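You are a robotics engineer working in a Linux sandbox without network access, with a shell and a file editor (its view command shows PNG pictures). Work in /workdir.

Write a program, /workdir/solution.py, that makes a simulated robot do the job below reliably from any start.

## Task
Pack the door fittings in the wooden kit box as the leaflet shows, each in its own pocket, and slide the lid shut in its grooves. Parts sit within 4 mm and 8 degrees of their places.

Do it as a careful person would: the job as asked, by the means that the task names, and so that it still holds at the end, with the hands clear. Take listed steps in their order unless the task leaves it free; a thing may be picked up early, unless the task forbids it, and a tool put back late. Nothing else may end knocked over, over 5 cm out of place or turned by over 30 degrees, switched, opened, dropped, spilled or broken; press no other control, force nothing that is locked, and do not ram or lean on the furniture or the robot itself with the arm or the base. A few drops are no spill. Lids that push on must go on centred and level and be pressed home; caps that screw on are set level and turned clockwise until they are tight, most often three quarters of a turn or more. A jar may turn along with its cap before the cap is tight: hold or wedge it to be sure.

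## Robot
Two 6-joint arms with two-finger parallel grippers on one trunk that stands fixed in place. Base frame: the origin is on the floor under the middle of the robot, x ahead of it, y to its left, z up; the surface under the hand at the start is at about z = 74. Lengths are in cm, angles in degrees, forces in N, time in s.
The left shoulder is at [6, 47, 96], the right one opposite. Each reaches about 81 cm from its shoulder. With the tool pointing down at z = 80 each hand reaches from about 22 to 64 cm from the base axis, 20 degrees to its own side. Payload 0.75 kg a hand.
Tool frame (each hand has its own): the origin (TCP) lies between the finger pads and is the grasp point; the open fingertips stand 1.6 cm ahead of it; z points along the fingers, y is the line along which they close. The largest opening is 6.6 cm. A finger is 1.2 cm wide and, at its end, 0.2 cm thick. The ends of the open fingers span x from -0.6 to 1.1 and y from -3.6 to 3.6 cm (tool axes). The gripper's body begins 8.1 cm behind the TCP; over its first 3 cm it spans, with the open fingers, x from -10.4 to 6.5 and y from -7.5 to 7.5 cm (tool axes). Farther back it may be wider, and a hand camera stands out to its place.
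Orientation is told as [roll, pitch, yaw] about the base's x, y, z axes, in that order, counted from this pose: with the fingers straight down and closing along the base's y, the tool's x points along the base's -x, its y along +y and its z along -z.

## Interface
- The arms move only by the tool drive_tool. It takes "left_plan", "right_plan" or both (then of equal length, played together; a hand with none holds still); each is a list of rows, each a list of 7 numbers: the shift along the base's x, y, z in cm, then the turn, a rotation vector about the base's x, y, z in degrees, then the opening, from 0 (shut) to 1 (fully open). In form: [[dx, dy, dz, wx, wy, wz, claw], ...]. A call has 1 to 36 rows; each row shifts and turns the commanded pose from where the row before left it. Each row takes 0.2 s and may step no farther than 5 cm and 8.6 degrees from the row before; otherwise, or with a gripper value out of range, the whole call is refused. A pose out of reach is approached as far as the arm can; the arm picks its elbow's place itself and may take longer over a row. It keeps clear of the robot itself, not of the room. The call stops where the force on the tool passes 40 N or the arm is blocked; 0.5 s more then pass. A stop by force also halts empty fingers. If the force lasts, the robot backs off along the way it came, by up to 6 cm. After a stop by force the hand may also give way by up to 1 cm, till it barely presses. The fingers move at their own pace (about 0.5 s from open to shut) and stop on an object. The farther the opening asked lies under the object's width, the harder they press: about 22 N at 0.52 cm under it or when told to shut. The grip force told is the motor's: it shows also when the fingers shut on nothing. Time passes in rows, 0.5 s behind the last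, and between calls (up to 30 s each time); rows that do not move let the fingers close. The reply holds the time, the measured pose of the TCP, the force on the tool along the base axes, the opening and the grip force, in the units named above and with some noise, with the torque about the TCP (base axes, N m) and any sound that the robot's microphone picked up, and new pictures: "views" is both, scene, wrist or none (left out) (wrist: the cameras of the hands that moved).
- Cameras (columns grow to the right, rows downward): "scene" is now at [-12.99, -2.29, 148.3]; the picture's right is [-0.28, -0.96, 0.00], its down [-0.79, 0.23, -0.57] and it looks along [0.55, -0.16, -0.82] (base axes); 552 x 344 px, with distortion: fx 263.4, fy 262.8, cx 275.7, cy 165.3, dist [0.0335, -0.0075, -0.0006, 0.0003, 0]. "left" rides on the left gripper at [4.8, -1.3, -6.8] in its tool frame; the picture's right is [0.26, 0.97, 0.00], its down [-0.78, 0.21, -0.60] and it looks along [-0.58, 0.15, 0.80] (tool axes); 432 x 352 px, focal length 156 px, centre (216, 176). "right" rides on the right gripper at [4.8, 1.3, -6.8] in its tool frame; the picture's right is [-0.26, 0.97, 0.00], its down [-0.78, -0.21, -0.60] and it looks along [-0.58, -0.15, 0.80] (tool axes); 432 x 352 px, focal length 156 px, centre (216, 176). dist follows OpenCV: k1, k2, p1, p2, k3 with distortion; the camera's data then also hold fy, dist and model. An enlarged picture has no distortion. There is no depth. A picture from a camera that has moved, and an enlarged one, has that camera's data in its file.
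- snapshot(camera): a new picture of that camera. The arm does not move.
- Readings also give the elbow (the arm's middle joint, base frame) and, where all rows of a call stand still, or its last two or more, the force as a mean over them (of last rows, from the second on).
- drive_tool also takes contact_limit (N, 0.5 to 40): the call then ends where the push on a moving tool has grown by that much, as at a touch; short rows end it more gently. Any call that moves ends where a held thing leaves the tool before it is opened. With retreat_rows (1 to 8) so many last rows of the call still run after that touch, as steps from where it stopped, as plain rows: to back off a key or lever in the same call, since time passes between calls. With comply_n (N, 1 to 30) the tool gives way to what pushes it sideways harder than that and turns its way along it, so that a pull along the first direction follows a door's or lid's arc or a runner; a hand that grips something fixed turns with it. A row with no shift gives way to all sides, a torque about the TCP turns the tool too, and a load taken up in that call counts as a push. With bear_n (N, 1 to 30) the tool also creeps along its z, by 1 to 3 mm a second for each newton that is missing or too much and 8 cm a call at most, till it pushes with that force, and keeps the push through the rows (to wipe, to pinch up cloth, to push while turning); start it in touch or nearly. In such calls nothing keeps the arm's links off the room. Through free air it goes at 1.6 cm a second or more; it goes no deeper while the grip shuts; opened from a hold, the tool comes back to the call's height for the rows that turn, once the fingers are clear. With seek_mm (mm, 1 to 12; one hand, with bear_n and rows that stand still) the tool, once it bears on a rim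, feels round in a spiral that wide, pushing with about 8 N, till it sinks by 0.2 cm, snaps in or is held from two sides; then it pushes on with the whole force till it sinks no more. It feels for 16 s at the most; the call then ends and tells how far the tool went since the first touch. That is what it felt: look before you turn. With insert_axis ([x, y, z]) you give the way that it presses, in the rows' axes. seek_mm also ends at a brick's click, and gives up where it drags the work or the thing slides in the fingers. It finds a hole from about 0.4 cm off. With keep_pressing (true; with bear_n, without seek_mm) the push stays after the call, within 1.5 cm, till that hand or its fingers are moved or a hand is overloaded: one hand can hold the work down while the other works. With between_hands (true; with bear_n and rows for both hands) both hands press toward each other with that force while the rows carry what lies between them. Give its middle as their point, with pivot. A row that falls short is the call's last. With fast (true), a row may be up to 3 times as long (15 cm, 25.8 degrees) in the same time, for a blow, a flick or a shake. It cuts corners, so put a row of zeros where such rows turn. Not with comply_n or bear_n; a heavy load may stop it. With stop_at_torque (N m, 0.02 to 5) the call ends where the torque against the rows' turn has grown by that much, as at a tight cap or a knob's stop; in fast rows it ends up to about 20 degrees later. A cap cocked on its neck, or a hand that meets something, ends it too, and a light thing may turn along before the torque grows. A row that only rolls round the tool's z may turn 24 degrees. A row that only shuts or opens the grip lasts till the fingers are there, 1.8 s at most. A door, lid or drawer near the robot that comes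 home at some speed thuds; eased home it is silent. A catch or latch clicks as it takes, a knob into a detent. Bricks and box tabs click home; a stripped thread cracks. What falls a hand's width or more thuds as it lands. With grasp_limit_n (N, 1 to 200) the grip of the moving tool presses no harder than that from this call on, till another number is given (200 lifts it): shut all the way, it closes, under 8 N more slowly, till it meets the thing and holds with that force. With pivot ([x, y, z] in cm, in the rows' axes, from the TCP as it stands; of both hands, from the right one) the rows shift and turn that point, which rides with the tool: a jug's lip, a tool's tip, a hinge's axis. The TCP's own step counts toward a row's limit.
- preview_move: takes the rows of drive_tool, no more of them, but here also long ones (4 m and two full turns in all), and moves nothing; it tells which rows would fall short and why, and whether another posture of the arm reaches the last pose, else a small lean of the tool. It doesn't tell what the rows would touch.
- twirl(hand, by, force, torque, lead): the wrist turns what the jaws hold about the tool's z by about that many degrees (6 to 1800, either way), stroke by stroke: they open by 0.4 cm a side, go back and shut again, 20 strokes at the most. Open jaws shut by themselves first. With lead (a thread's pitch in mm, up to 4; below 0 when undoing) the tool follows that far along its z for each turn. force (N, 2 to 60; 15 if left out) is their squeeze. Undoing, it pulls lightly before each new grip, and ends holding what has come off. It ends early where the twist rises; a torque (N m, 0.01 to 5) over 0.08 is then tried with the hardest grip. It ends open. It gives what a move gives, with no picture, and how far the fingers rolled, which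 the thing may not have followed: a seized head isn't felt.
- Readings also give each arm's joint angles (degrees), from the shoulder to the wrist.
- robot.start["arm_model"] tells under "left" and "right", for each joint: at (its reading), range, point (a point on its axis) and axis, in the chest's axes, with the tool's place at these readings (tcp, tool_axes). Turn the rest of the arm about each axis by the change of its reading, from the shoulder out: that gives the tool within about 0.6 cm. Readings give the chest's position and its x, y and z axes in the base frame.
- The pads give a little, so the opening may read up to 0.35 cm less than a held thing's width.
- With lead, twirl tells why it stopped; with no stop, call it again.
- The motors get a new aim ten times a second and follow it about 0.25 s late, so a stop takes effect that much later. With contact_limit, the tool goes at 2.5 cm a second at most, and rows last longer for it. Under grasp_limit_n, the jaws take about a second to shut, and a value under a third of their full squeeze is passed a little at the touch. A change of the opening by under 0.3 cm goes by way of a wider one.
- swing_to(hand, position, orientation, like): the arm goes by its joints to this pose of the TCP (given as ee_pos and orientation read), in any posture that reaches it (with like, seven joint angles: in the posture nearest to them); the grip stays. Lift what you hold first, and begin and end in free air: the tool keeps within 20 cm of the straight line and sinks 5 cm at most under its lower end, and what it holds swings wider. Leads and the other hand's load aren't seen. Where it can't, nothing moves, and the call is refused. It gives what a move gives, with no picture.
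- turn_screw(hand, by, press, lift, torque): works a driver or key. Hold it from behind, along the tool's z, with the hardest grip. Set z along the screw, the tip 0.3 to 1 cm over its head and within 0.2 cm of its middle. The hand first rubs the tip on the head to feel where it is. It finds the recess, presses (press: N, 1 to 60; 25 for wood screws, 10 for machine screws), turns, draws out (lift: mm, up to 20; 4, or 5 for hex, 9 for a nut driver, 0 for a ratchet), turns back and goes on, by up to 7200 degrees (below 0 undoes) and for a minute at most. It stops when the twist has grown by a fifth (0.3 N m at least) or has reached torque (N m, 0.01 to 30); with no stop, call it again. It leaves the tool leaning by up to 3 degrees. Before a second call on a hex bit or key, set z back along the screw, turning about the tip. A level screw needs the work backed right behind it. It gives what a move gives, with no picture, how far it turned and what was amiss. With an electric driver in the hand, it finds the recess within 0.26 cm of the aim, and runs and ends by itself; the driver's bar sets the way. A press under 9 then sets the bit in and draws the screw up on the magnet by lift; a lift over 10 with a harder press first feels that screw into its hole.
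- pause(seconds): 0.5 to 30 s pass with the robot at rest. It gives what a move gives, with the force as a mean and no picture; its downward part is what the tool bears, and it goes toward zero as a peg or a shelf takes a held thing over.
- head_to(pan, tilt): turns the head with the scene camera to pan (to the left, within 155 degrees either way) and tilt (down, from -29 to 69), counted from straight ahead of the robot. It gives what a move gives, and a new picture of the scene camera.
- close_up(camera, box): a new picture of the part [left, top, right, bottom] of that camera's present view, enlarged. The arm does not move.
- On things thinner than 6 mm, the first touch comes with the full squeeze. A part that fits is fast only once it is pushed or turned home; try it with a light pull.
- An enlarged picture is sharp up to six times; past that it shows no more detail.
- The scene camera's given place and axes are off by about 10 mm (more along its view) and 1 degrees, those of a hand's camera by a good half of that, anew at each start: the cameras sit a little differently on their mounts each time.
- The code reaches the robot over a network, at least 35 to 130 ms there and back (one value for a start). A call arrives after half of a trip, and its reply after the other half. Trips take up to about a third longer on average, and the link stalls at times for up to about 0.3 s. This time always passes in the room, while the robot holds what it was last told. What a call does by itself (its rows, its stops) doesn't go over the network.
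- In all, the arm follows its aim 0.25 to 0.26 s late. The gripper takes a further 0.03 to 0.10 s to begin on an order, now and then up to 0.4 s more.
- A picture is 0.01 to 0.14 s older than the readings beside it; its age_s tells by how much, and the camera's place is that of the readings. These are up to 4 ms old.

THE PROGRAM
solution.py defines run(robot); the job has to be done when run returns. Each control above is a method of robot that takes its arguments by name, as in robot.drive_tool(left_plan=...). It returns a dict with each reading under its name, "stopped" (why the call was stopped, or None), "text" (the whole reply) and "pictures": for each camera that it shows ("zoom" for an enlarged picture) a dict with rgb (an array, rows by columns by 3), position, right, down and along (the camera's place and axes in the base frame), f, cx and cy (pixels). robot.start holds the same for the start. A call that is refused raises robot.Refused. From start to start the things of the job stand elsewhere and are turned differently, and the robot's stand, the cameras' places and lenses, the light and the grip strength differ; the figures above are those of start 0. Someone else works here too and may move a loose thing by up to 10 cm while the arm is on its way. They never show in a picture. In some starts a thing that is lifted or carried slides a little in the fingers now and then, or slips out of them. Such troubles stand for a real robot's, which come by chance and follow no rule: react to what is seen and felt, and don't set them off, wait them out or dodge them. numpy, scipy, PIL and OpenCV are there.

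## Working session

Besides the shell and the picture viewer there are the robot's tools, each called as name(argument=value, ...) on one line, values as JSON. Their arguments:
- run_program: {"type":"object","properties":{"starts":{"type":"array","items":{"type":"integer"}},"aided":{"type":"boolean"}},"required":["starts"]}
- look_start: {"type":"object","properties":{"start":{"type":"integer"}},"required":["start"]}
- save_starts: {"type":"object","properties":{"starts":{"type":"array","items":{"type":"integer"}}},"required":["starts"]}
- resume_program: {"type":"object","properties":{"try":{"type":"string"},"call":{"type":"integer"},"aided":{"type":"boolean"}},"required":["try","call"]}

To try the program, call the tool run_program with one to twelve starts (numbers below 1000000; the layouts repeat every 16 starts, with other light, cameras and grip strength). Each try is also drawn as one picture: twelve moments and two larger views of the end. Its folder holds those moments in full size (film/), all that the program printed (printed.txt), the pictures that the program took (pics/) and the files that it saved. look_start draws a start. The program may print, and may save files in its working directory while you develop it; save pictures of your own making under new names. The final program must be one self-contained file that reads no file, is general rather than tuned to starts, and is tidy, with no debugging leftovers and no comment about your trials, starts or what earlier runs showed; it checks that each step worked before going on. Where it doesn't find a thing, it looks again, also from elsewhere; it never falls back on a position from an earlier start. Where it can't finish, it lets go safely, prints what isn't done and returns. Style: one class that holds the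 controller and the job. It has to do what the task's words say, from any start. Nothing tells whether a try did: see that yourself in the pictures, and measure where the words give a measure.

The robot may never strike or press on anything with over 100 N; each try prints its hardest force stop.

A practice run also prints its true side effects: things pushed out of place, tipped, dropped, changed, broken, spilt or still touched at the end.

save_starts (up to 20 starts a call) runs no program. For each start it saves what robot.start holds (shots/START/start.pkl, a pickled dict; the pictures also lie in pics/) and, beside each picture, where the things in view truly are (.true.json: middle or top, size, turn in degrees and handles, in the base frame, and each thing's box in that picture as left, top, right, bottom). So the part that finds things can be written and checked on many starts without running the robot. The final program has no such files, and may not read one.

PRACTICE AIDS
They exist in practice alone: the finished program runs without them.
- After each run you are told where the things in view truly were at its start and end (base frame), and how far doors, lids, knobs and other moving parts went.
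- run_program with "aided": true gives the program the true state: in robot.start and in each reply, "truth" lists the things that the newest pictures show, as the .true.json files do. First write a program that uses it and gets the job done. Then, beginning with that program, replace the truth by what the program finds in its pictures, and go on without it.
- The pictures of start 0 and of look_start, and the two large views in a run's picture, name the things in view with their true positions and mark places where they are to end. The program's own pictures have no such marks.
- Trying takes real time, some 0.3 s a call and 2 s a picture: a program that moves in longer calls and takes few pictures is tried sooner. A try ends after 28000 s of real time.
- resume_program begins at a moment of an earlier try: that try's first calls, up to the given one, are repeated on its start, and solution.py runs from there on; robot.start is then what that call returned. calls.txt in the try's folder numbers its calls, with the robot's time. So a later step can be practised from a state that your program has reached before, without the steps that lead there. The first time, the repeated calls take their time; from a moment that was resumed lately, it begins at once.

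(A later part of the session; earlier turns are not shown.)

```bash
cd /workdir; cat src/k_job.py
```

```text
    # ------------------------------------------------------------ making room

    def gaps(self, area):
        """How far each thing on the table, but the box, lies outside an area."""
        hull = cv2.convexHull(area[:, :2].astype(np.float32))
        return {thing: -max(cv2.pointPolygonTest(hull, corner, True) for corner in thing.corners[:, :2].tolist())
                for thing in self.things if thing.kind is not BOX and thing.seat is None}

    def station(self, x, best_y, movable=()):
        """Where the box should stand at a distance from the robot, and the ground that it sweeps on its way."""
        box, stations = self.box, []
        for y in box.place[1] + np.arange(-20.0, 14.1):
            goal = flat(x, y, TABLE_Z, 90 * np.sign(yaw_of(box.pose)))
            swept = np.vstack([carry(pose, block(-15, 15, -9.4, 9.4, 0, 1)) for pose in (box.pose, goal)])
            cost = (y - best_y) ** 2 / 16
            for thing, room in self.gaps(swept).items():
                if thing.kind.small:
                    cost += np.clip(2 - room, 0, 1.5) + 3 * (room < 0.6)
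                elif thing not in movable:
                    cost += np.clip(2 - room, 0, 1.5) + 100 * (room < -0.5)
            stations.append((cost, goal, swept))
        return min(stations, key=lambda station: station[0])[1:]

    def packing_station(self):
        """The station at which both arms reach into the box."""
        xs = np.arange(10, 60, 0.25)
        x = xs[self.inland().at(np.c_[xs, 0 * xs + self.box.place[1]]) > 8.5][0]
        return self.station(max(x, 35.0), -2 * np.sign(yaw_of(self.box.pose)), [self.lid])

    def lid_spot(self, barred):
        """The pose in which the lid lies safely on the table, outside an area and with few parts in its way."""
        parts = [thing for thing in self.things if thing.kind.small and thing.seat is None]
        room, inland = self.elbow_room(parts + [self.lid], [barred]), self.inland()
        board = np.stack(np.meshgrid(np.linspace(-14.4, 14.4, 21), np.linspace(-8.9, 8.9, 13), 0), -1).reshape(-1, 3)
        middles = np.stack(np.meshgrid(np.arange(26, 48, 0.5), np.arange(-70, -15, 0.5), TABLE_Z), -1).reshape(-1, 3)
        middles, spots = middles[inland.at(middles) > 5], []
        for yaw in range(-180, 0, 6):
            axes = rot((0, 0, yaw))
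            gaps = room.at(middles[:, None] + board @ axes.T).min(1)
            costs = (1.5 * np.maximum(2 - gaps, 0) + 100 * (gaps < 0.8) + abs(yaw + 90) / 90
                     + 0.7 * np.maximum(8 - inland.at(middles), 0))
            for part in parts:
                gaps = norm(np.maximum(np.abs((part.place - middles) @ axes)[:, :2] - (14.45, 8.9), 0))
                costs += np.clip(part.kind.radius + 2.5 - gaps, 0, 1.7) + 2 * (gaps < part.kind.radius + 0.8)
            spots.append((costs.min(), flat(*middles[costs.argmin()], yaw)))
        return min(spots, key=lambda spot: spot[0])[1]

    def shift_box(self, goal):
        """Slides the box over the table by its nearer wall, aiming a little beyond the goal since the arm gives."""
        for attempt in range(5):
            miss = gap(goal, self.box.pose)
            if (np.abs(miss[[0, 1, 5]]) < (1.5, 2.5, 3.5 + 1.5 * attempt)).all():
                return
            give = np.array([0.5, 0.5, 0, 0, 0, 5 if norm(miss[:2]) < 4 else 0])
            beyond = nudged(goal, np.clip(miss, -give, give))
            arm = self.take(self.box, self.site(self.box, [goal], half=32)).arm
            self.follow(arm, self.line(arm, shifted(beyond @ inv(arm.held), 0.1 * UP), 1.5), free=False)
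            self.let_go(arm, look=True)
            self.move_box(self.box.pose)
            self.find_box(arm, self.look(arm), 3)
        raise Trouble('the box does not come along')

    def make_room(self):
        """Moves the parts that are in the way, sets the lid aside and draws the box within reach of both arms."""
        for _ in range(10):
            station, swept = self.packing_station()
            aside = self.gaps(swept)[self.lid] > 0.3
            spot = self.lid.pose if aside else self.lid_spot(swept)
            areas = [swept, carry(spot, LID.shape.corners)]
            blockers = [thing for area in areas[:2 - aside] for thing, room in self.gaps(area).items()
                        if thing.kind.small and room < 0.6]
            if blockers:
                self.move_aside(blockers[0], areas)
            elif not aside:
                move = self.take(self.lid, self.site(self.lid, [spot], half=32))
                self.set_down(move.arm, move.goal)
            else:
                self.shift_box(station)
                self.stand = station
                return self.survey()
        raise Trouble('there is no room to draw the box near')

    # ------------------------------------------------------------ packing

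    def find_box(self, arm, wide, doubt=1.0):
        """The box as a hand's camera sees it."""
        seen = self.sight(arm, self.box, wide, doubt)
        self.move_box(seen)
        return seen

    def aim_at(self, arm, seat, doubt=0.3):
        """Looks at the box and the load. Returns the tool's pose for the part seated, and the height to let go at."""
        thing, wide = arm.load, self.look(arm)
        seen = self.find_box(arm, wide, doubt)
        self.check_grip(arm, wide)
        lifts = (0.0, 0.15, 0.3, 0.45)
        site = self.site(thing, [shifted(self.box.pose @ seat, lift * UP) for lift in lifts], arm, half=16)
        usable = np.flatnonzero(np.isfinite(site.costs[0, :, 0]))
        if not len(usable):
            raise Trouble(f'the {thing.kind.name} lies badly in the fingers')
        lift = lifts[usable[0]]
        return seen @ inv(self.box.pose) @ shifted(site.pose(0, usable[0], 0), -lift * UP) @ inv(arm.held), lift

    def hover(self, arm, tool, height):
        """Brings the tool down to a height over a pose, and takes a picture."""
        low = shifted(tool, UP * height)
        start = shifted(arm.pose, UP * max(low[2, 3] + 0.7 - arm.pose[2, 3], 0))
        above = arm.raised(shifted(low, UP * (start[2, 3] - low[2, 3])), 0)
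        legs = [self.line(arm, start, 1.5)] if start[2, 3] > arm.pose[2, 3] else []
        self.follow(arm, np.vstack(legs + [self.line(arm, above, 2.0, start), self.line(arm, low, 1.2, above)]),
                    look=True)

    def sink(self, arm, tool, rim, lowest):
        """Lowers the load from just over the rim, in steps so short that it never presses hard. Tells if it got in."""
        over = shifted(tool, UP * (rim + 0.15))
        path = [self.line(arm, over, 0.8), self.line(arm, shifted(over, -0.45 * UP), 0.6, over)]
        self.follow(arm, np.vstack(path), free=False)
        before, height = rim + 0.04, arm.pose[2, 3] - tool[2, 3]
        if arm.load.kind is SCREW:
            self.shove(arm, -0.55 * UP)
            self.rub_in(arm)
            return arm.pose[2, 3] - tool[2, 3] < lowest + 0.3
        while before - height > 0.12 and height > lowest + 0.15:
            self.shove(arm, -UP * min(0.35 if height > rim - 0.25 else 0.6, height - lowest + 0.12))
            before, height = height, arm.pose[2, 3] - tool[2, 3]
        return height < min(lowest + 0.3, rim - 0.4)

    def rub_in(self, arm):
        """Slides a screw to and fro in its slot with a light push, so that its head drops into the pocket."""
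        along = unit((arm.pose @ arm.held)[:3, 1] * [1, 1, 0])
        poses = [arm.pose] + [shifted(arm.pose, way * along - 0.35 * UP) for way in (-0.35, 0.35, -0.05)]
        self.follow(arm, np.vstack([self.line(arm, b, 0.4, a) for a, b in zip(poses, poses[1:])]), free=False)

    @staticmethod
    def sits(kind, pose, seat, lift=0.0):
        """Whether a part at a pose in the box is down in its pocket."""
        top, due = (carry(each, kind.shape.corners)[:, 2].max() for each in (pose, seat))
        return top < due + lift + 0.4 and norm(pose[:2, 3] - seat[:2, 3]) < 0.4

    def insert(self, arm, seat, goal):
        """Lowers the load into its pocket. Where it lands on the rim, it is lifted and aimed anew."""
        thing = arm.load
        rim = FOAM_TOP - carry(seat, thing.kind.shape.corners)[:, 2].min()
        self.travel(arm, self.aloft(arm, goal @ inv(arm.held)), look=True)
        tool, lift = self.aim_at(arm, seat, 1.0)
        belief = Chart((-0.3, -0.3), (0.3, 0.3), 0.02, 0)
        spots = belief.spots()
        belief.values = 1 / (1 + (norm(spots) / 0.12) ** 2) ** 2
        for _ in range(6 if thing.kind is SCREW else 14):
            chances = ndimage.gaussian_filter(belief.values, 4)
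            offset = np.r_[spots[np.unravel_index(chances.argmax(), chances.shape)], 0]
            self.hover(arm, shifted(tool, offset), rim + 0.35)
            tool, lift = self.aim_at(arm, seat)
            if self.sink(arm, shifted(tool, offset), rim, lift):
                wide = self.look(arm)
                seen = self.find_box(arm, wide, 0.6)
                self.check_grip(arm, wide)
                if self.sits(thing.kind, inv(seen) @ thing.pose, seat, lift):
                    return
                self.hover(arm, arm.pose, rim + 0.8)
                tool, lift = self.aim_at(arm, seat)
            else:
                landed = (arm.pose @ arm.held)[:2, 3] - (tool @ arm.held)[:2, 3]
                belief.values *= 1 - 0.7 * np.exp(-(norm(spots - landed) / 0.07) ** 2)
        raise Trouble(f'the {thing.kind.name} does not find its pocket')

    def inspect(self, arm, thing, seat, wide, seen):
        """Measures how a part lies in the box, and takes note of whether it is in its seat."""
        kind, correction, guess = thing.kind, seen @ inv(self.box.pose), seen @ seat
        view = self.look_closer(arm, wide, guess[:3, 3], 2.2 if kind is SCREW else 3)
        free = np.r_[np.ones(3), np.arange(3) != kind.axis] + 0.01
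        spreads = [spread_about(guess, guess, free * sizes)
                   for sizes in ((0.06, 0.06, 0.08, 1, 1, 1), (0.3, 0.3, 0.6, 12, 12, 4))]
        fit = self.match(view, kind, guess, spreads, self.backdrop(arm, thing, correction), lead=0.2)
        thing.seat, thing.pose = None, inv(correction) @ fit.pose
        if fit.share < 0.42:
            self.miss(thing, thing.place)
            raise Trouble(f'the {kind.name} is not in its pocket')
        if self.sits(kind, inv(seen) @ fit.pose, seat):
            thing.seat, thing.pose = seat, self.box.pose @ seat

    def astray(self):
        """The parts that lie in the box but not in their pockets."""
        return [thing for thing in self.things if thing.kind.small and thing.seat is None
                and (np.abs(carry(inv(self.box.pose), thing.place)[:2]) < (14.5, 9)).all()]

    def next_part(self, kind, end):
        """The part of a kind to be packed next: one that lies astray in the box, or else the handiest."""
        if not any(thing.kind is kind and thing.seat is None for thing in self.things):
            self.search(kind)
        loose = [thing for thing in self.things if thing.kind is kind and thing.seat is None]
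        if not loose:
            self.refuted.clear()
            raise Trouble(f'a {kind.name} is not to be found')
        astray = [thing for thing in self.astray() if thing.kind is kind]
        return min(astray or loose, key=lambda thing: self.plan(thing, end).cost)

    def pack(self, kind, seat):
        """Puts one part in its pocket."""
        for _ in range(8):
            if any(thing.seat is seat for thing in self.things):
                return
            if (np.abs(gap(self.stand, self.box.pose)[[0, 1, 5]]) > (2.5, 4, 8)).any():
                self.make_room()
            for thing in self.astray():
                if thing.kind is not kind:
                    self.move_aside(thing)
            end = self.site(Thing(kind, seat), [self.box.pose @ seat], fussy=2.0)
            thing = self.next_part(kind, end)
            end = self.site(thing, [self.box.pose @ seat], fussy=2.0 + 3 * thing.snags)
            stages = self.stages(thing) if self.plan(thing, end).cost > 1.5 * Move.REGRIP else ()
            move = self.take(thing, end, stages)
            arm = move.arm
            if move.final:
                self.insert(arm, seat, move.goal)
                self.let_go(arm, look=True)
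                wide = self.look(arm)
                self.inspect(arm, thing, seat, wide, self.find_box(arm, wide, 0.5))
            else:
                self.set_down(arm, move.goal)
        raise Trouble(f'the {kind.name} does not go into its pocket')

    def check_packing(self):
        """Looks into the box from the head, and with a hand's camera at each part that does not seem to be seated."""
        for arm in self.arms:
            self.park(arm)
        view = self.watch(self.box.corners)
        self.measure(view, self.box, (0.7, 0.7, 0.01, 0.01, 0.01, 1.5))
        self.move_box(self.box.pose)
        for thing in [thing for thing in self.things if thing.seat is not None]:
            fit = Fit([view], thing.kind.shape, thing.pose, (0.07, 0.07, 0.07, 0.5, 0.5, 0.5), self.surroundings(thing))
            if fit.share < 0.55 or not self.sits(thing.kind, inv(self.box.pose) @ fit.pose, thing.seat):
                move = self.plan(thing, self.site(thing, [thing.pose]))
                self.park(self.other(move.arm))
                self.travel(move.arm, self.aloft(move.arm, move.start @ move.grip), opening=6.6, look=True)
                wide = self.look(move.arm)
                self.inspect(move.arm, thing, thing.seat, wide, self.find_box(move.arm, wide, 0.5))

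    def empty_seats(self):
        return [(kind, seat) for kind, seat in SEATS if not any(thing.seat is seat for thing in self.things)]
```

```bash
cd /workdir; cat src/j_handling.py
```

```text
    def calibrate(self):
        """Shows the box and the lid to all cameras, the hands' from several sides, to learn the robot's errors."""
        calibration, self.things, self.scene_error = Calibration(self.arms), [], np.eye(4)
        overview = self.survey(parts=False)
        marks = [(thing, calibration.mark(thing.pose)) for thing in (self.box, self.lid)]
        rough, sighted = {thing: thing.pose for thing, _ in marks}, []
        for arm in self.arms:
            bearing, good = heading(self.lid.place - arm.shoulder), 0
            for ahead, aside, z, turn, lean in ((0, 10, 94, 0, 10), (6, 10, 89, 35, 15), (2, 12, 88, -55, 0),
                                                (4, 10, 87, -125, -10), (-3, 12, 86, 115, 10),
                                                (6, 6, 88, 5, 32), (2, 8, 85, 45, -15)):
                goal = frame((self.lid.place[0] + ahead, aside * arm.sign, z),
                             tool_axes(bearing + arm.sign * turn, lean))
                self.travel(arm, arm.raised(self.aloft(arm, goal), 0), opening=6.6, look=True)
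                view, doubt = self.look(arm), (1.0, 0.7, 0.5, 0.3)[min(good, 3)]
                for thing, mark in marks:
                    spread = spread_about(arm.pose, thing.pose, doubt * np.repeat([1.2, 2.5], 3))
                    fit = Fit([view], thing.kind.shape, thing.pose, spread, self.backdrop(arm, thing))
                    if fit.share > 0.6 and fit.found > 100:
                        calibration.add(arm, mark, fit)
                        sighted.append(thing)
                        good += 1
                if good:
                    calibration.solve()
                    for thing, mark in marks:
                        thing.pose = calibration.place(mark)
            if good < 5:
                raise Trouble(f'the {arm.side} camera does not find the box and the lid')
            view = View(view.picture, arm.camera)
            close = self.look_closer(arm, view, arm.pose[:3, 3], 2)
            fit = Fit([view, close], fingers_shape(arm.opening), arm.pose,
                      spread_about(arm.pose, arm.pose, (0.1, 0.1, 0.15, 0.5, 0.5, 1.0)))
            if fit.share > 0.5:
                calibration.add_fingers(arm, fit)
                calibration.solve()
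            self.park(arm)
        for thing, mark in marks:
            thing.pose = calibration.place(mark)
        rough = {thing: pose for thing, pose in rough.items() if sighted.count(thing) > 2}
        self.align(overview, rough.items())
        for thing in rough:
            self.check_unmoved(thing)
        self.survey()

    # ------------------------------------------------------------ planning

    def ground(self, thing, middle, half=20.0):
        """The heights round a place, leaving one thing out."""
        others = [other for other in self.things if other is not thing and norm(other.place - middle) < half + 25]
        return Ground(others, self.clutter, middle, half)

    def site(self, thing, poses, grip=None, fussy=1.0, half=20.0):
        """What it would cost to hold a thing at these poses: with any grip, or with one arm's present one."""
        kind, poses = thing.kind, np.array(poses)
        ground = self.ground(thing, poses[:, :3, 3].mean(0), half)
        if grip is None:
            return Site(self.arms, poses[:, None] @ kind.turns, kind.grips, kind.widths, ground, fussy)
        return Site([grip], poses[:, None] @ kind.turns, inv(grip.held)[None], np.array([grip.opening]), ground, fussy)

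    def elbow_room(self, ignored, barred=()):
        """A chart of the distances from the barred areas and from all things but the ignored ones."""
        taken = np.uint8(self.clutter.values > TABLE_Z + 1)
        for outline in [thing.corners for thing in self.things if thing not in ignored] + list(barred):
            cells = np.round((outline[:, 1::-1] - self.clutter.low[::-1]) / self.clutter.cell).astype(np.int32)
            cv2.fillConvexPoly(taken, cv2.convexHull(cells), 1)
        return self.clutter.with_values(self.clutter.cell * ndimage.distance_transform_edt(taken == 0))

    def inland(self):
        """A chart of the distances from the table's edge."""
        return self.table.with_values(self.table.cell * ndimage.distance_transform_edt(self.table.values))

    def free_spots(self, thing, room):
        """Spots with room for a part, near either arm or between the two: first roomy ones, then tight ones."""
        spots = room.spots()
        enough = (room.values > min(thing.kind.radius + 1.2, 3.0)) & (spots[..., 1] > -50)
        spots, cramp = spots[enough], np.maximum(6.5 - room.values[enough], 0)
        left, right = (norm(spots - arm.shoulder[:2]) for arm in self.arms)
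        chosen = []
        for weight in (2.5, 0.5):
            for reach in (np.abs(left - 45), np.abs(right - 45), np.maximum(left, right),
                          np.maximum(left - 6, right + 6), np.maximum(left + 6, right - 6), left):
                demerit = (reach + weight * cramp + 0.1 * norm(spots - thing.place[:2])
                           + sum(1000 * (norm(spots - spot) < 3.5) for spot in chosen))
                if len(spots) and demerit.min() < 500:
                    chosen.append(spots[demerit.argmin()])
        return chosen

    def stages(self, thing, barred=(), grip=None):
        """Places on the table where a part can be put down."""
        kind, sites = thing.kind, []
        room = self.table.with_values(np.minimum(self.elbow_room([thing], barred).values, self.inland().values))
        present = max(kind.rests, key=lambda rest: ((rest @ kind.turns)[:, 2, :3] @ thing.pose[2, :3]).max())
        rests = [kind.rests[0]] + ([] if present is kind.rests[0] else [present])
        for x, y in self.free_spots(thing, room):
            poses = [flat(x, y, TABLE_Z, yaw) @ rest for rest in rests
                     for yaw in range(0, 360, 360 if kind.axis == 2 and rest[2, 2] == 1 else 30)]
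            poses = [pose for pose in poses if room.at(carry(pose, kind.shape.corners)).min() > 1.0]
            if poses:
                sites.append(self.site(thing, poses, grip))
        return sites

    def plan(self, thing, end, stages=()):
        """The best move. As a last resort the jaws come down askew, and turn the part as they shut."""
        kind, ground = thing.kind, self.ground(thing, thing.place)
        for skew in (0,) if kind.axis == 2 or not stages else (0, 15, -15, 30, -30):
            poses = nudged(thing.pose, np.r_[np.zeros(5), skew]) @ kind.turns
            start = Site(self.arms, poses[None], kind.grips, kind.widths + abs(skew) / 12, ground)
            move = Move(self.arms, kind, start, end, stages)
            move.cost += abs(skew) / 3
            if skew == 0 or move.cost < best.cost:
                best = move
            if best.cost < 20:
                break
        return best

    # ------------------------------------------------------------ handling

    def rested(self, kind, seen):
        """The pose of a thing as it must lie on the table, from one seen with a camera's small errors."""
        for rest in kind.rests:
            for up in (rest @ kind.turns)[:, 2, :3]:
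                upright = seen[:3, :3] @ up
                if angle_between(upright, UP) < 3 and abs(seen[2, 3] - TABLE_Z - rest[2, 3]) < 0.45:
                    return frame((*seen[:2, 3], TABLE_Z + rest[2, 3]),
                                 rot(np.degrees(np.cross(upright, UP))) @ seen[:3, :3])
        return seen

    @staticmethod
    def match(view, kind, guess, spreads, others, lead=0.08):
        """Fits a thing near a guess. A fit with a wider spread is believed only where it has a clear lead."""
        best = None
        for spread in spreads:
            fit = Fit([view], kind.shape, guess, spread, others)
            if best is None or (fit.share > best.share + lead and fit.found > 0.8 * best.found):
                best = fit
            if best.share > 0.93 - lead:
                break
        return best

    def slot_of(self, thing):
        """The pose of a screw in the slot of the screw rest in which it seems to lie, if there is one."""
        for rack in self.things:
            if rack.kind is RACK and thing.kind is SCREW:
                for slot in (rack.pose @ frame((x, -0.15, 2.0)) for x in RACK_SPOTS):
                    if norm(slot[:3, 3] - thing.place) < 1.5 and abs(slot[:3, 1] @ thing.pose[:3, 1]) > 0.97:
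                        return slot
        return None

    def sight(self, arm, thing, wide, doubt=1.0, closely=True):
        """Finds a thing in the hand camera's view near where it is thought to be. Returns the pose seen."""
        kind, slot = thing.kind, self.slot_of(thing)
        closely &= kind.small
        view = self.look_closer(arm, wide, thing.place, 2.2 if kind is SCREW else 3) if closely else wide
        turn = 0.01 if len(kind.yaws(thing.pose, 15)) == 1 else 5 if kind.small else 1
        tilts = (2.5, 10) if kind.small and thing.corners[:, 2].min() > TABLE_Z + 0.3 else (0.5,)
        guesses, fits = [thing.pose], []
        if slot is not None:
            guesses, tilts, turn, doubt = [slot], (0.5,), 2, 0.4
        elif closely and kind in (SCREW, STOP):
            back = thing.pose[:3, 0] * (kind is STOP)
            guesses.append(nudged(thing.pose, np.r_[-back, 180 * (thing.pose[:3, 2] if kind is STOP else UP)]))
        for guess in guesses:
            spreads = [spread_about(frame(thing.place), guess,
                                    (0.5 * doubt, 0.5 * doubt, 0.17 + 0.04 * tilt, tilt, tilt, turn * doubt))
                       for tilt in tilts]
            fits.append(self.match(view, kind, guess, spreads, self.backdrop(arm, thing)))
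        fit = max(fits, key=lambda fit: fit.share + (3 * fit.redness(kind.shape.pieces[-1]) if kind is STOP else 0))
        if fit.share < 0.4 or fit.found < 25:
            raise Trouble(f'the {kind.name} is not where it was')
        seen = kind.levelled(fit.pose)
        thing.pose = self.rested(kind, seen)
        return seen

    @contextlib.contextmanager
    def or_missing(self, thing):
        """If the steps within fail, the thing has to be looked for anew."""
        try:
            yield
        except Trouble:
            self.refuted.append((thing.kind, thing.place))
            self.miss(thing, thing.place)
            raise

    def miss(self, thing, place):
        self.things = [other for other in self.things if other is not thing]
        self.missed.append((thing.kind, place))

    def sight_neighbours(self, arm, thing, wide):
        """Corrects the poses of the loose things that the fingers will come near."""
        for other in sorted(self.things, key=lambda other: other.kind.small):
            if (other is not thing and other.seat is None and thing.kind.small and other.kind not in (BOX, LID)
                    and norm(other.place - thing.place) < other.kind.radius + 5.5):
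                with contextlib.suppress(Trouble):
                    self.sight(arm, other, wide, closely=False)

    def lookout(self, arm, thing, tool):
        """The pose above a grip, or a little aside, from which the open hand sees a thing without touching anything."""
        ground = self.ground(None, thing.place)
        ways = np.c_[np.vstack([(0, 0), circle(0, 0, 1.4, 8), circle(0, 0, 2.8, 8)]), np.zeros(17)]
        ways[:, 2] = [max(ground.lift(carry(tool, hand_at(6.6)) + way) + 1.2, 4.0) for way in ways]
        return arm.raised(shifted(tool, ways[(ways[:, 2] + 3 * norm(ways[:, :2])).argmin()]), 0)

    def examine(self, arm, thing, tool):
        """Looks at a thing and its neighbours from above a pose of the tool. Returns the pose seen."""
        self.park(self.other(arm))
        self.travel(arm, self.lookout(arm, thing, tool), opening=6.6, look=True)
        wide = self.look(arm)
        self.sight_neighbours(arm, thing, wide)
        with self.or_missing(thing):
            return self.sight(arm, thing, wide)

    def take(self, thing, end, stages=()):
        """Looks at a thing from close by and grips it so that it can go on to the end. Returns the move."""
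        move, seen, arm = self.plan(thing, end, stages), None, None
        for _ in range(4):
            if not np.isfinite(move.cost):
                self.stuck = thing
                raise Trouble(f'there is no way to grip the {thing.kind.name}')
            tool = move.start @ move.grip
            if arm is move.arm and norm(gap(tool, arm.pose)[3:]) < 32 and norm(gap(tool, arm.pose)[:2]) < 4:
                break
            arm = move.arm
            seen = self.examine(arm, thing, tool)
            move = self.plan(thing, end, stages)
        else:
            raise Trouble(f'no steady view of the {thing.kind.name}')
        seen = seen @ inv(thing.pose) @ move.start
        with self.or_missing(thing):
            self.grip(arm, thing, seen, move)
        return move

    def grip(self, arm, thing, seen, move):
        """Lowers the hand round a thing at the pose seen and shuts it."""
        tool = seen @ move.grip
        spare = move.opening - move.width
        above = shifted(tool, UP * (arm.pose[2, 3] - tool[2, 3]))
        path = np.vstack([self.line(arm, above, 2.0), self.line(arm, tool, 1.5, above)])
        self.follow(arm, path, opening=move.opening)
        self.settle(arm, tool, (0.3, 0.3 * spare, 0.17))
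        if arm.pose[2, 3] > tool[2, 3] + 0.45:
            raise Trouble(f'the fingers do not get round the {thing.kind.name}')
        self.set_opening(arm, 0)
        if not -0.45 < arm.opening - move.width < 0.3:
            raise Trouble(f'the fingers missed the {thing.kind.name}')
        planned = inv(move.grip)
        arm.load, arm.width = thing, arm.opening
        arm.held = nudged(planned, gap(inv(arm.pose) @ seen, planned) * [1, 0, 1, 0, 1, 0])

    def check_grip(self, arm, wide):
        """Measures how the part lies in the fingers."""
        thing = arm.load
        thing.pose, pinch = arm.pose @ arm.held, arm.pose @ frame(PINCH)
        zoom = 1.6 if thing.kind is SCREW else 2.5
        view = wide if thing.kind is LID else self.look_closer(arm, wide, thing.place, zoom)
        spreads = [spread_about(pinch, thing.pose, sizes)
                   for sizes in ((0.06, 0.02, 0.06, 0.3, 1.2, 0.4), (0.5, 0.05, 0.5, 1, 12, 2))]
        fit = self.match(view, thing.kind, thing.pose, spreads, self.backdrop(arm, thing))
        if fit.share > 0.42 and fit.found > 25:
            thing.pose, arm.held = fit.pose, inv(arm.pose) @ fit.pose

    def let_go(self, arm, look=False):
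        """Opens the jaws a little and lifts the hand clear of what it held. For a look they then open wide."""
        thing, arm.load = arm.load, None
        thing.pose = arm.pose @ arm.held
        self.set_opening(arm, arm.opening + SLACK + 0.15)
        self.rise(arm)
        if look:
            arm.claw = 1.0
            self.send(arm, np.array([arm.aim] * 2), look=True)

    def rise(self, arm):
        """Lifts the hand straight up, if need be in a second go."""
        try:
            self.follow(arm, self.line(arm, self.aloft(arm, arm.pose)))
        except Trouble:
            self.follow(arm, self.line(arm, self.aloft(arm, arm.pose)))

    def set_down(self, arm, goal):
        """Carries the load to a pose on the table and leaves it there."""
        thing = arm.load
        self.travel(arm, self.aloft(arm, goal @ inv(arm.held)), look=thing.kind.small)
        if thing.kind.small:
            self.check_grip(arm, self.look(arm))
        tool = goal @ inv(arm.held)
        self.follow(arm, self.line(arm, shifted(tool, -0.25 * UP * thing.kind.small), 2.0), free=False)
        if thing.kind.small and arm.pose[2, 3] > tool[2, 3] + 0.1:
            self.follow(arm, self.line(arm, shifted(tool, -0.5 * UP), 1.0), free=False)
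        self.let_go(arm)
        thing.pose = self.rested(thing.kind, thing.pose)

    def move_aside(self, thing, barred=()):
        """Puts a part down elsewhere on the table, outside the barred areas."""
        ends = self.stages(thing, barred)
        if not ends:
            raise Trouble(f'there is no room for the {thing.kind.name}')
        move = self.take(thing, min(ends, key=lambda end: self.plan(thing, end).cost + 2 * end.costs.min()))
        self.set_down(move.arm, move.goal)

    def plan_drag(self, arm, thing):
        """The tool's pose with its tip on top of a part, and the way along which it can draw it into the open."""
        ground, corners = self.ground(thing, thing.place), thing.corners
        own = Ground([thing], self.clutter.with_values(0 * self.clutter.values), thing.place, 5)
        ways = np.c_[np.vstack([circle(0, 0, length, 12) for length in (2.5, 4.5)]), np.zeros(24)]
        demerits = []
        for way in ways:
            heights = ground.grown[1][ground.cells(corners + np.multiply.outer((0.25, 0.5, 0.75, 1), way)[:, None])]
            demerits.append(100 * np.maximum(heights - corners[:, 2].min() - 0.3, 0).mean()
                            + min(self.site(thing, [shifted(thing.pose, way)], half=18).costs.min(), 25)
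                            + 0.5 * norm(thing.place + way - arm.shoulder)
                            + 100 * (self.inland().at(thing.place + way) < thing.kind.radius + 1))
        tips = [thing.place + along * thing.pose[:3, 1] for along in ((0, -2, 2) if thing.kind is SCREW else (0,))]
        bearing = heading(thing.place - arm.shoulder)
        postures = [tool_axes(bearing + turn, lean) for turn in range(0, 360, 15)
                    for lean in (-52, -43, -34, -18, 0, 18, 34, 43, 52)]
        tools = np.array([frame(tip * [1, 1, 0] + UP * own.grown[1][own.cells(tip)] - axes @ (PINCH + 0.2 * UP), axes)
                          for tip in tips for axes in postures])
        places = np.array([[frame(way)] for way in np.vstack([np.zeros(3), ways])])
        costs = Site([arm], places, tools, np.full(len(tools), -SLACK), ground).costs[0]
        costs = costs[0] + costs[1:] + np.array(demerits)[:, None]
        if not np.isfinite(costs.min()):
            raise Trouble(f'there is no way to touch the {thing.kind.name}')
        way, tool = np.unravel_index(costs.argmin(), costs.shape)
        return tools[tool], ways[way]

    def drag(self, arm, thing):
        """Draws a part a little way, with the fingertips on top of it."""
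        with self.or_missing(thing):
            tool, way = self.plan_drag(arm, thing)
        self.travel(arm, self.lookout(arm, thing, tool), opening=0.0)
        self.follow(arm, self.line(arm, shifted(tool, 0.3 * UP), 1.5))
        self.settle(arm, shifted(tool, 0.3 * UP), (0.15, 0.15, 0.2))
        down = shifted(tool, -0.3 * UP)
        self.miss(thing, thing.place + way)
        self.follow(arm, np.vstack([self.line(arm, down, 0.6), self.line(arm, shifted(down, way), 0.6, down)]),
                    free=False)
        self.rise(arm)

    def free_up(self, thing):
        """Takes a close look at a part that cannot be gripped. Then takes a neighbour away, or draws the part out."""
        arm = min(self.arms, key=lambda arm: norm(thing.place - arm.shoulder))
        way = (thing.place - arm.shoulder)[:2]
        self.examine(arm, thing, frame(thing.place, tool_axes(heading(way), np.clip(2.5 * (norm(way) - 54), 0, 40))))
        thing.snags += 1
        if thing.snags == 1 and np.isfinite(self.site(thing, [thing.pose]).costs.min()):
            return None
        loose = [other for other in self.things if other is not thing and other.kind.small and other.seat is None]
        for distance, other in sorted(((norm(thing.corners[:, None] - other.corners).min(), other) for other in loose),
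                                      key=lambda pair: pair[0]):
            if distance < 3 and np.isfinite(self.site(other, [other.pose]).costs.min()):
                return self.move_aside(other, [thing.place + block(-6, 6, -6, 6, 0, 1)])
        return self.drag(arm, thing)

    def free_hand(self, arm):
        """After a mishap: puts down what the hand still holds, and lifts it clear."""
        thing = arm.load
        if thing is not None:
            thing.pose = arm.pose @ arm.held
            aside, depth, rise = self.nose() if thing.kind is LID else np.zeros(3)
            if thing.kind is BOX or thing.seat is not None and (depth > 10 or arm.opening < 0.5 * arm.width):
                return self.let_go(arm)
        if thing is not None and arm.opening < 0.5 * arm.width:
            arm.load = None
            self.miss(thing, arm.pose[:3, 3])
        elif thing is not None:
            within = abs(aside) < 1.5 and 0 < depth < 11 and rise < 2
            clear = shifted(arm.pose, -(depth + 1) * self.box.pose[:3, 1] * within)
            self.follow(arm, np.vstack([self.line(arm, clear, 1.2),
                                        self.line(arm, self.aloft(arm, clear), start=clear)]))
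            thing.pose, thing.seat, thing.snags = arm.pose @ arm.held, None, thing.snags + 1
            sites = (self.stages(thing, grip=arm) if thing.kind.small else
                     [self.site(thing, [self.lid_spot(self.box.corners)], arm, half=32)])
            if not sites:
                raise Trouble(f'there is no room for the {thing.kind.name}')
            site = min(sites, key=lambda site: site.costs.min())
            self.set_down(arm, site.pose(0, site.costs[0, :, 0].argmin(), 0))
        elif arm.claw == 0:
            self.set_opening(arm, arm.opening + SLACK)
        self.rise(arm)

    def recover(self):
        """Frees the hands and takes stock anew, first where something has gone missing."""
        for arm in self.arms:
            self.free_hand(arm)
        stuck, self.stuck = self.stuck, None
        if stuck in self.things and stuck.kind.small:
            self.free_up(stuck)
        while self.missed:
            kind, place = self.missed.pop()
            if kind.small:
                self.search(kind, [place])
        self.survey(any_way_up=True)
        self.upset = False

    def persist(self, step, *details):
        """Does a step, and after each mishap recovers and does it again. Tells whether it was done."""
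        for _ in range(min(8, self.MOST_MISHAPS - len(self.mishaps))):
            try:
                if self.upset:
                    self.recover()
                step(*details)
                return True
            except self.setbacks as trouble:
                self.mishaps.append(str(trouble))
                self.upset = True
        return False
```

```bash
cd /workdir; cat src/f_planning.py src/i_survey.py
```

```text
# ---------------------------------------------------------------- planning

class Chart:
    """Values on a grid of the table; rows run along x and columns along y."""

    def __init__(self, low, high, cell, value):
        self.low, self.cell = np.array(low, float), cell
        self.values = np.full(np.ceil((np.array(high) - self.low) / cell).astype(int), value, np.float32)

    def cells(self, points):
        cells = ((np.asarray(points)[..., :2] - self.low) / self.cell).astype(int)
        return tuple(np.clip(cells[..., k], 0, self.values.shape[k] - 1) for k in (0, 1))

    def at(self, points):
        return self.values[self.cells(points)]

    def with_values(self, values):
        chart = Chart(self.low, self.low, self.cell, 0)
        chart.values = values
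        return chart

    def spots(self):
        return self.low + self.cell * (np.moveaxis(np.indices(self.values.shape), 0, -1) + 0.5)


class Ground(Chart):
    """The heights of all that stands round a place, to tell how much room a hand would have."""
    MARGINS = np.array([0.1, 0.25, 0.45, 0.7, 1.1])

    def __init__(self, things, clutter, middle, half=20.0, cell=0.1):
        super().__init__(middle[:2] - half, middle[:2] + half, cell, 0)
        spots = self.spots()
        self.values[:] = clutter.at(spots)
        for thing in things:
            for piece in thing.kind.shape.pieces:
                rows, columns = self.cells(carry(thing.pose, piece.corners))
                part = np.s_[rows.min():rows.max() + 1, columns.min():columns.max() + 1]
                tops = piece.tops(thing.pose, spots[part].reshape(-1, 2))
                self.values[part] = np.maximum(self.values[part], tops.reshape(spots[part].shape[:2]))
        self.grown = [cv2.dilate(self.values, cv2.getStructuringElement(cv2.MORPH_ELLIPSE, (size, size)))
                      for size in 2 * np.round(self.MARGINS / cell).astype(int) + 1]

    def room(self, tools, openings):
        """The margin that the hand keeps at each of many poses; zero where it would hit something."""
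        rooms = np.zeros(len(tools))
        for first in range(0, len(tools), 400):
            some = np.s_[first:first + 400]
            points = hand_at(openings[some]) @ tools[some, :3, :3].transpose(0, 2, 1) + tools[some, None, :3, 3]
            cells = self.cells(points)
            for margin, heights in zip(self.MARGINS, self.grown):
                rooms[some][(points[..., 2] > heights[cells] - 0.2).all(1)] = margin
        return rooms

    def lift(self, points):
        """How far points must rise to clear everything below and beside them."""
        return (self.grown[-1][self.cells(points)] - points[:, 2]).max()


class Site:
    """Places where a thing may be, and what each grip would cost there with each arm.

    poses holds one row for each place, of poses that all count as the same.
    """

    def __init__(self, arms, poses, grips, widths, ground, fussy=1.0):
        tools = poses[:, :, None] @ grips
        tilt = np.degrees(np.arccos(np.clip(-tools[..., 2, 2], -1, 1)))
        roll = np.degrees(np.arcsin(np.minimum(np.abs(tools[..., 2, 1]), 1)))
        usable = (tilt < 62) & (roll < 38)
        strains = np.full((len(arms),) + usable.shape, np.inf)
        strains[:, usable] = [arm.strain(tools[usable]) for arm in arms]
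        usable &= strains.min(0) < 1
        rooms = np.zeros(usable.shape)
        rooms[usable] = ground.room(tools[usable], np.broadcast_to(widths, usable.shape)[usable] + SLACK)
        alike = np.array([np.einsum('...ij,ij', tools[..., :3, :3], arm.pose[:3, :3]) for arm in arms])
        costs = (4 * strains ** 2 + 20 * np.maximum(strains - 0.8, 0) + 0.2 * (3 - alike)
                 + fussy * (tilt / 25) ** 2 + (roll / 18) ** 2 + 0.6 / np.maximum(rooms, 0.01) - 0.5)
        costs[(strains >= 1) | (rooms == 0)] = np.inf
        self.poses, self.widths, self.rooms = poses, widths, rooms
        self.choices, self.costs = costs.argmin(2), costs.min(2)

    def pose(self, arm, place, grip):
        return self.poses[place, self.choices[arm, place, grip]]

    def room(self, arm, place, grip):
        return self.rooms[place, self.choices[arm, place, grip], grip]


class Move:
    """The first leg of the cheapest way from a start to an end, by way of stages where a thing is gripped anew."""
    REGRIP = 7.0

    def __init__(self, arms, kind, start, end, stages=()):
        sites = [end] + list(stages)
        costs = np.concatenate([site.costs for site in sites], 1)
        places = [(site, place) for site in sites for place in range(len(site.poses))]
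        staged = np.array([site is not end for site, _ in places])
        onward = np.where(staged, np.inf, 0.0)
        for _ in range(4 if stages else 0):
            by_grip = (costs + onward[:, None]).min(1, keepdims=True) + kind.costs
            onward = np.where(staged, (costs + by_grip).min((0, 2)) + self.REGRIP, 0.0)
        total = start.costs + kind.costs + costs + onward[:, None]
        arm, place, grip = np.unravel_index(total.argmin(), total.shape)
        site, place = places[place]
        self.cost, self.arm, self.final = total.min(), arms[arm], site is end
        self.grip, self.width = kind.grips[grip], kind.widths[grip]
        self.start, self.goal = start.pose(arm, 0, grip), site.pose(arm, place, grip)
        spare = start.room(arm, 0, grip) * (0.4 if abs((self.start @ self.grip)[2, 1]) > 0.1 else 1.0)
        self.opening = min(start.widths[grip] + SLACK + spare, 6.6)

    def overview(self):
        """A sharp view of the work table, pieced together from enlarged pictures of the scene camera."""
        for arm in self.arms:
            self.park(arm)
        wide = self.panorama = View(self.robot.head_to(pan=-14, tilt=50)['pictures']['scene'])
        pixels = np.clip(wide.project(block(22, 80, -54, 50, TABLE_Z, TABLE_Z + 4)), 0, wide.size)
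        (left, top), (right, bottom) = pixels.min(0), pixels.max(0)
        focal, size = 3 * wide.focal[0], 3 * wide.size
        rgb = soft = wide.redrawn(focal, size)
        columns, rows = np.linspace(left, right, 3), np.linspace(top, bottom, 3)
        for x0, x1 in zip(columns, columns[1:]):
            for y0, y1 in zip(rows, rows[1:]):
                box = np.clip([x0 - 3, y0 - 3, x1 + 3, y1 + 3], 0, np.tile(wide.size, 2))
                reply = self.robot.close_up(camera='scene', box=[int(edge) for edge in box])
                sharp = View(reply['pictures']['zoom'], wide.pose).redrawn(focal, size)
                shown = grown(sharp[..., 0] > 0, -3)
                sharp *= blurred(soft, shown, 30) / (blurred(sharp, shown, 30) + 0.1)
                rgb = np.where(shown[..., None], sharp, rgb)
        return View({'rgb': rgb, 'f': focal, 'cx': size[0] / 2, 'cy': size[1] / 2}, wide.pose @ self.scene_error)

    def watch(self, points):
        """An enlarged view of some points from the scene camera."""
        pose = self.panorama.pose @ self.scene_error
        pixels = self.panorama.project(carry(self.panorama.pose @ inv(pose), points))
        box = np.clip(np.r_[pixels.min(0) - 7, pixels.max(0) + 7], 0, np.tile(self.panorama.size, 2))
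        reply = self.robot.close_up(camera='scene', box=[int(edge) for edge in box])
        return View(reply['pictures']['zoom'], pose)

    def surroundings(self, thing):
        """The shapes and poses of all that may hide a thing from the scene camera, or stand behind it."""
        scene = [(other.kind.shape, other.pose) for other in self.things
                 if other is not thing and norm(other.place - thing.place) < (12 if other.kind.small else 30)]
        return scene + self.left.shapes() + self.right.shapes() + [(PLATFORM, np.eye(4))]

    def measure(self, view, thing, sizes):
        """Corrects a large thing's pose from a view of the scene camera."""
        fit = Fit([view], thing.kind.shape, thing.pose, spread_about(frame(thing.place), thing.pose, sizes),
                  self.surroundings(thing))
        if fit.share < 0.45 or fit.found < 40:
            raise Trouble(f'the {thing.kind.name} is not where it was')
        thing.pose = fit.pose

    def check_unmoved(self, thing):
        """Makes sure with the scene camera that a large thing still stands where it did."""
        pose, corners = thing.pose, thing.corners
        self.measure(self.watch(corners), thing, (0.6, 0.6, 0.1, 0.2, 0.2, 2))
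        moved, thing.pose = norm(thing.corners - corners).max(), pose
        if moved > 0.4:
            raise Trouble(f'the {thing.kind.name} has been moved')

    def align(self, view, things):
        """Learns how the scene camera truly sits, from things whose poses the hand cameras have measured."""
        fits = [Fit([view.around(thing.corners, 60)], thing.kind.shape, seen,
                    spread_about(view.pose, seen, (1, 1, 1.5, 1, 1, 1))) for thing, seen in things]
        floor = np.diag(np.repeat([0.05, 0.1], 3) ** 2)
        weights = [np.linalg.inv(np.linalg.cholesky(4 * np.linalg.inv(fit.information + np.eye(6)) + floor))
                   for fit in fits]

        def misses(error):
            change = view.pose @ inv(nudged(view.pose, error))
            return np.concatenate([error / 1.5] + [weight @ gap(change @ thing.pose, fit.pose)
                                                   for (thing, _), fit, weight in zip(things, fits, weights)])

        error = least_squares(misses, np.zeros(6), loss='soft_l1').x
        self.scene_error = inv(view.pose) @ nudged(view.pose, error)

    def lacking(self, kind):
        wanted = sum(other is kind for other, _ in SEATS) if kind.small else 1
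        return wanted - sum(thing.kind is kind for thing in self.things)

    def doubt(self, kind, place):
        """How unlikely a thing is at a place: beyond the yellow line, far back, or where it was sought in vain."""
        beyond = max(self.border - 6 - place[1], 0) + max(place[0] - 72, 0)
        in_vain = sum(other is kind and norm(spot - place) < 2.5 for other, spot in self.refuted)
        return (0.035 * beyond + 0.17 * in_vain) * kind.small

    def take_stock(self, top, kinds, any_way_up=False):
        """Checks the known things of some kinds against a view, and looks for those that are lacking."""
        for thing in sorted(self.things, key=lambda thing: (thing.kind.small, thing.seat is None)):
            if thing.kind in kinds and thing.seat is None and not top.hides(thing) and not top.confirms(thing):
                self.things.remove(thing)
            elif thing.kind.small <= kinds[0].small:
                top.explain(thing.kind.shape, thing.pose, thing.kind is RACK or any_way_up and thing.kind is BOX)
        for group in [kinds] if kinds[0].small else zip(kinds):
            self.things += top.find([kind for kind in group for _ in range(self.lacking(kind))], self.doubt, any_way_up)
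        if not self.lacking(BOX):
            self.move_box(self.box.pose)

    def move_box(self, pose):
        """Takes note of where the box stands. The parts in it go along with it."""
        self.box.pose = flat(*pose[:2, 3], TABLE_Z, yaw_of(pose))
        for thing in self.things:
            if thing.seat is not None:
                thing.pose = self.box.pose @ thing.seat

    def chart(self):
        """Maps what stands in the hands' way besides the known things."""
        for thing in self.things:
            self.whole.explain(thing.kind.shape, thing.pose)
        self.table = self.whole.with_values(self.whole.table)
        self.clutter = self.whole.with_values(self.whole.heights())
        self.clutter.values[(np.abs(self.clutter.spots()) < (PLATFORM_EDGE, 61.5)).all(-1)] = PLATFORM_TOP

    def survey(self, parts=True, any_way_up=False):
        """Takes stock of the whole table with the scene camera. Returns the view."""
        view = self.overview()
        self.whole = TopView(view, (8, -125), (90, 58), 0.25)
        if self.whole.line.any():
            self.border = np.median(self.whole.points[self.whole.line][:, 1])
        self.take_stock(self.whole, LARGE)
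        if parts:
            top = TopView(view, (18, -68), (84, 52), 0.15, self.whole.with_values(self.whole.table))
            self.take_stock(top, SMALL, any_way_up)
        self.chart()
        for kind in (BOX, LID):
            self.search(kind)
        return view

    def search(self, kind, places=None):
        """Looks down from the hands' cameras, at one place after another, till nothing of a kind is lacking."""
        everywhere = [(50, 38), (40, -6), (58, 20), (58, -30), (36, -42), (33, 22), (58, -4), (58, -50)]
        for place in places or sorted(everywhere, key=lambda place: (place[1] > 10) != (kind in (SCREW, SPACER))):
            if not self.lacking(kind):
                break
            arm = self.left if place[1] > 0 else self.right
            self.park(self.other(arm))
            middle = np.array(place[:2])
            way = unit(middle - arm.shoulder[:2])
            tool = frame((*(middle - 3 * way), 90 if kind.small else 104), tool_axes(heading(way)))
            self.travel(arm, arm.raised(tool, 0), opening=6.6, look=True)
            half, cell = (18, 0.15) if kind.small else (40, 0.25)
            top = TopView(self.look(arm), middle - (half, half + 10), middle + half, cell, self.table)
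            top.explain(fingers_shape(arm.opening), arm.pose, margin=60)
            self.take_stock(top, (kind,), True)
            self.chart()
```

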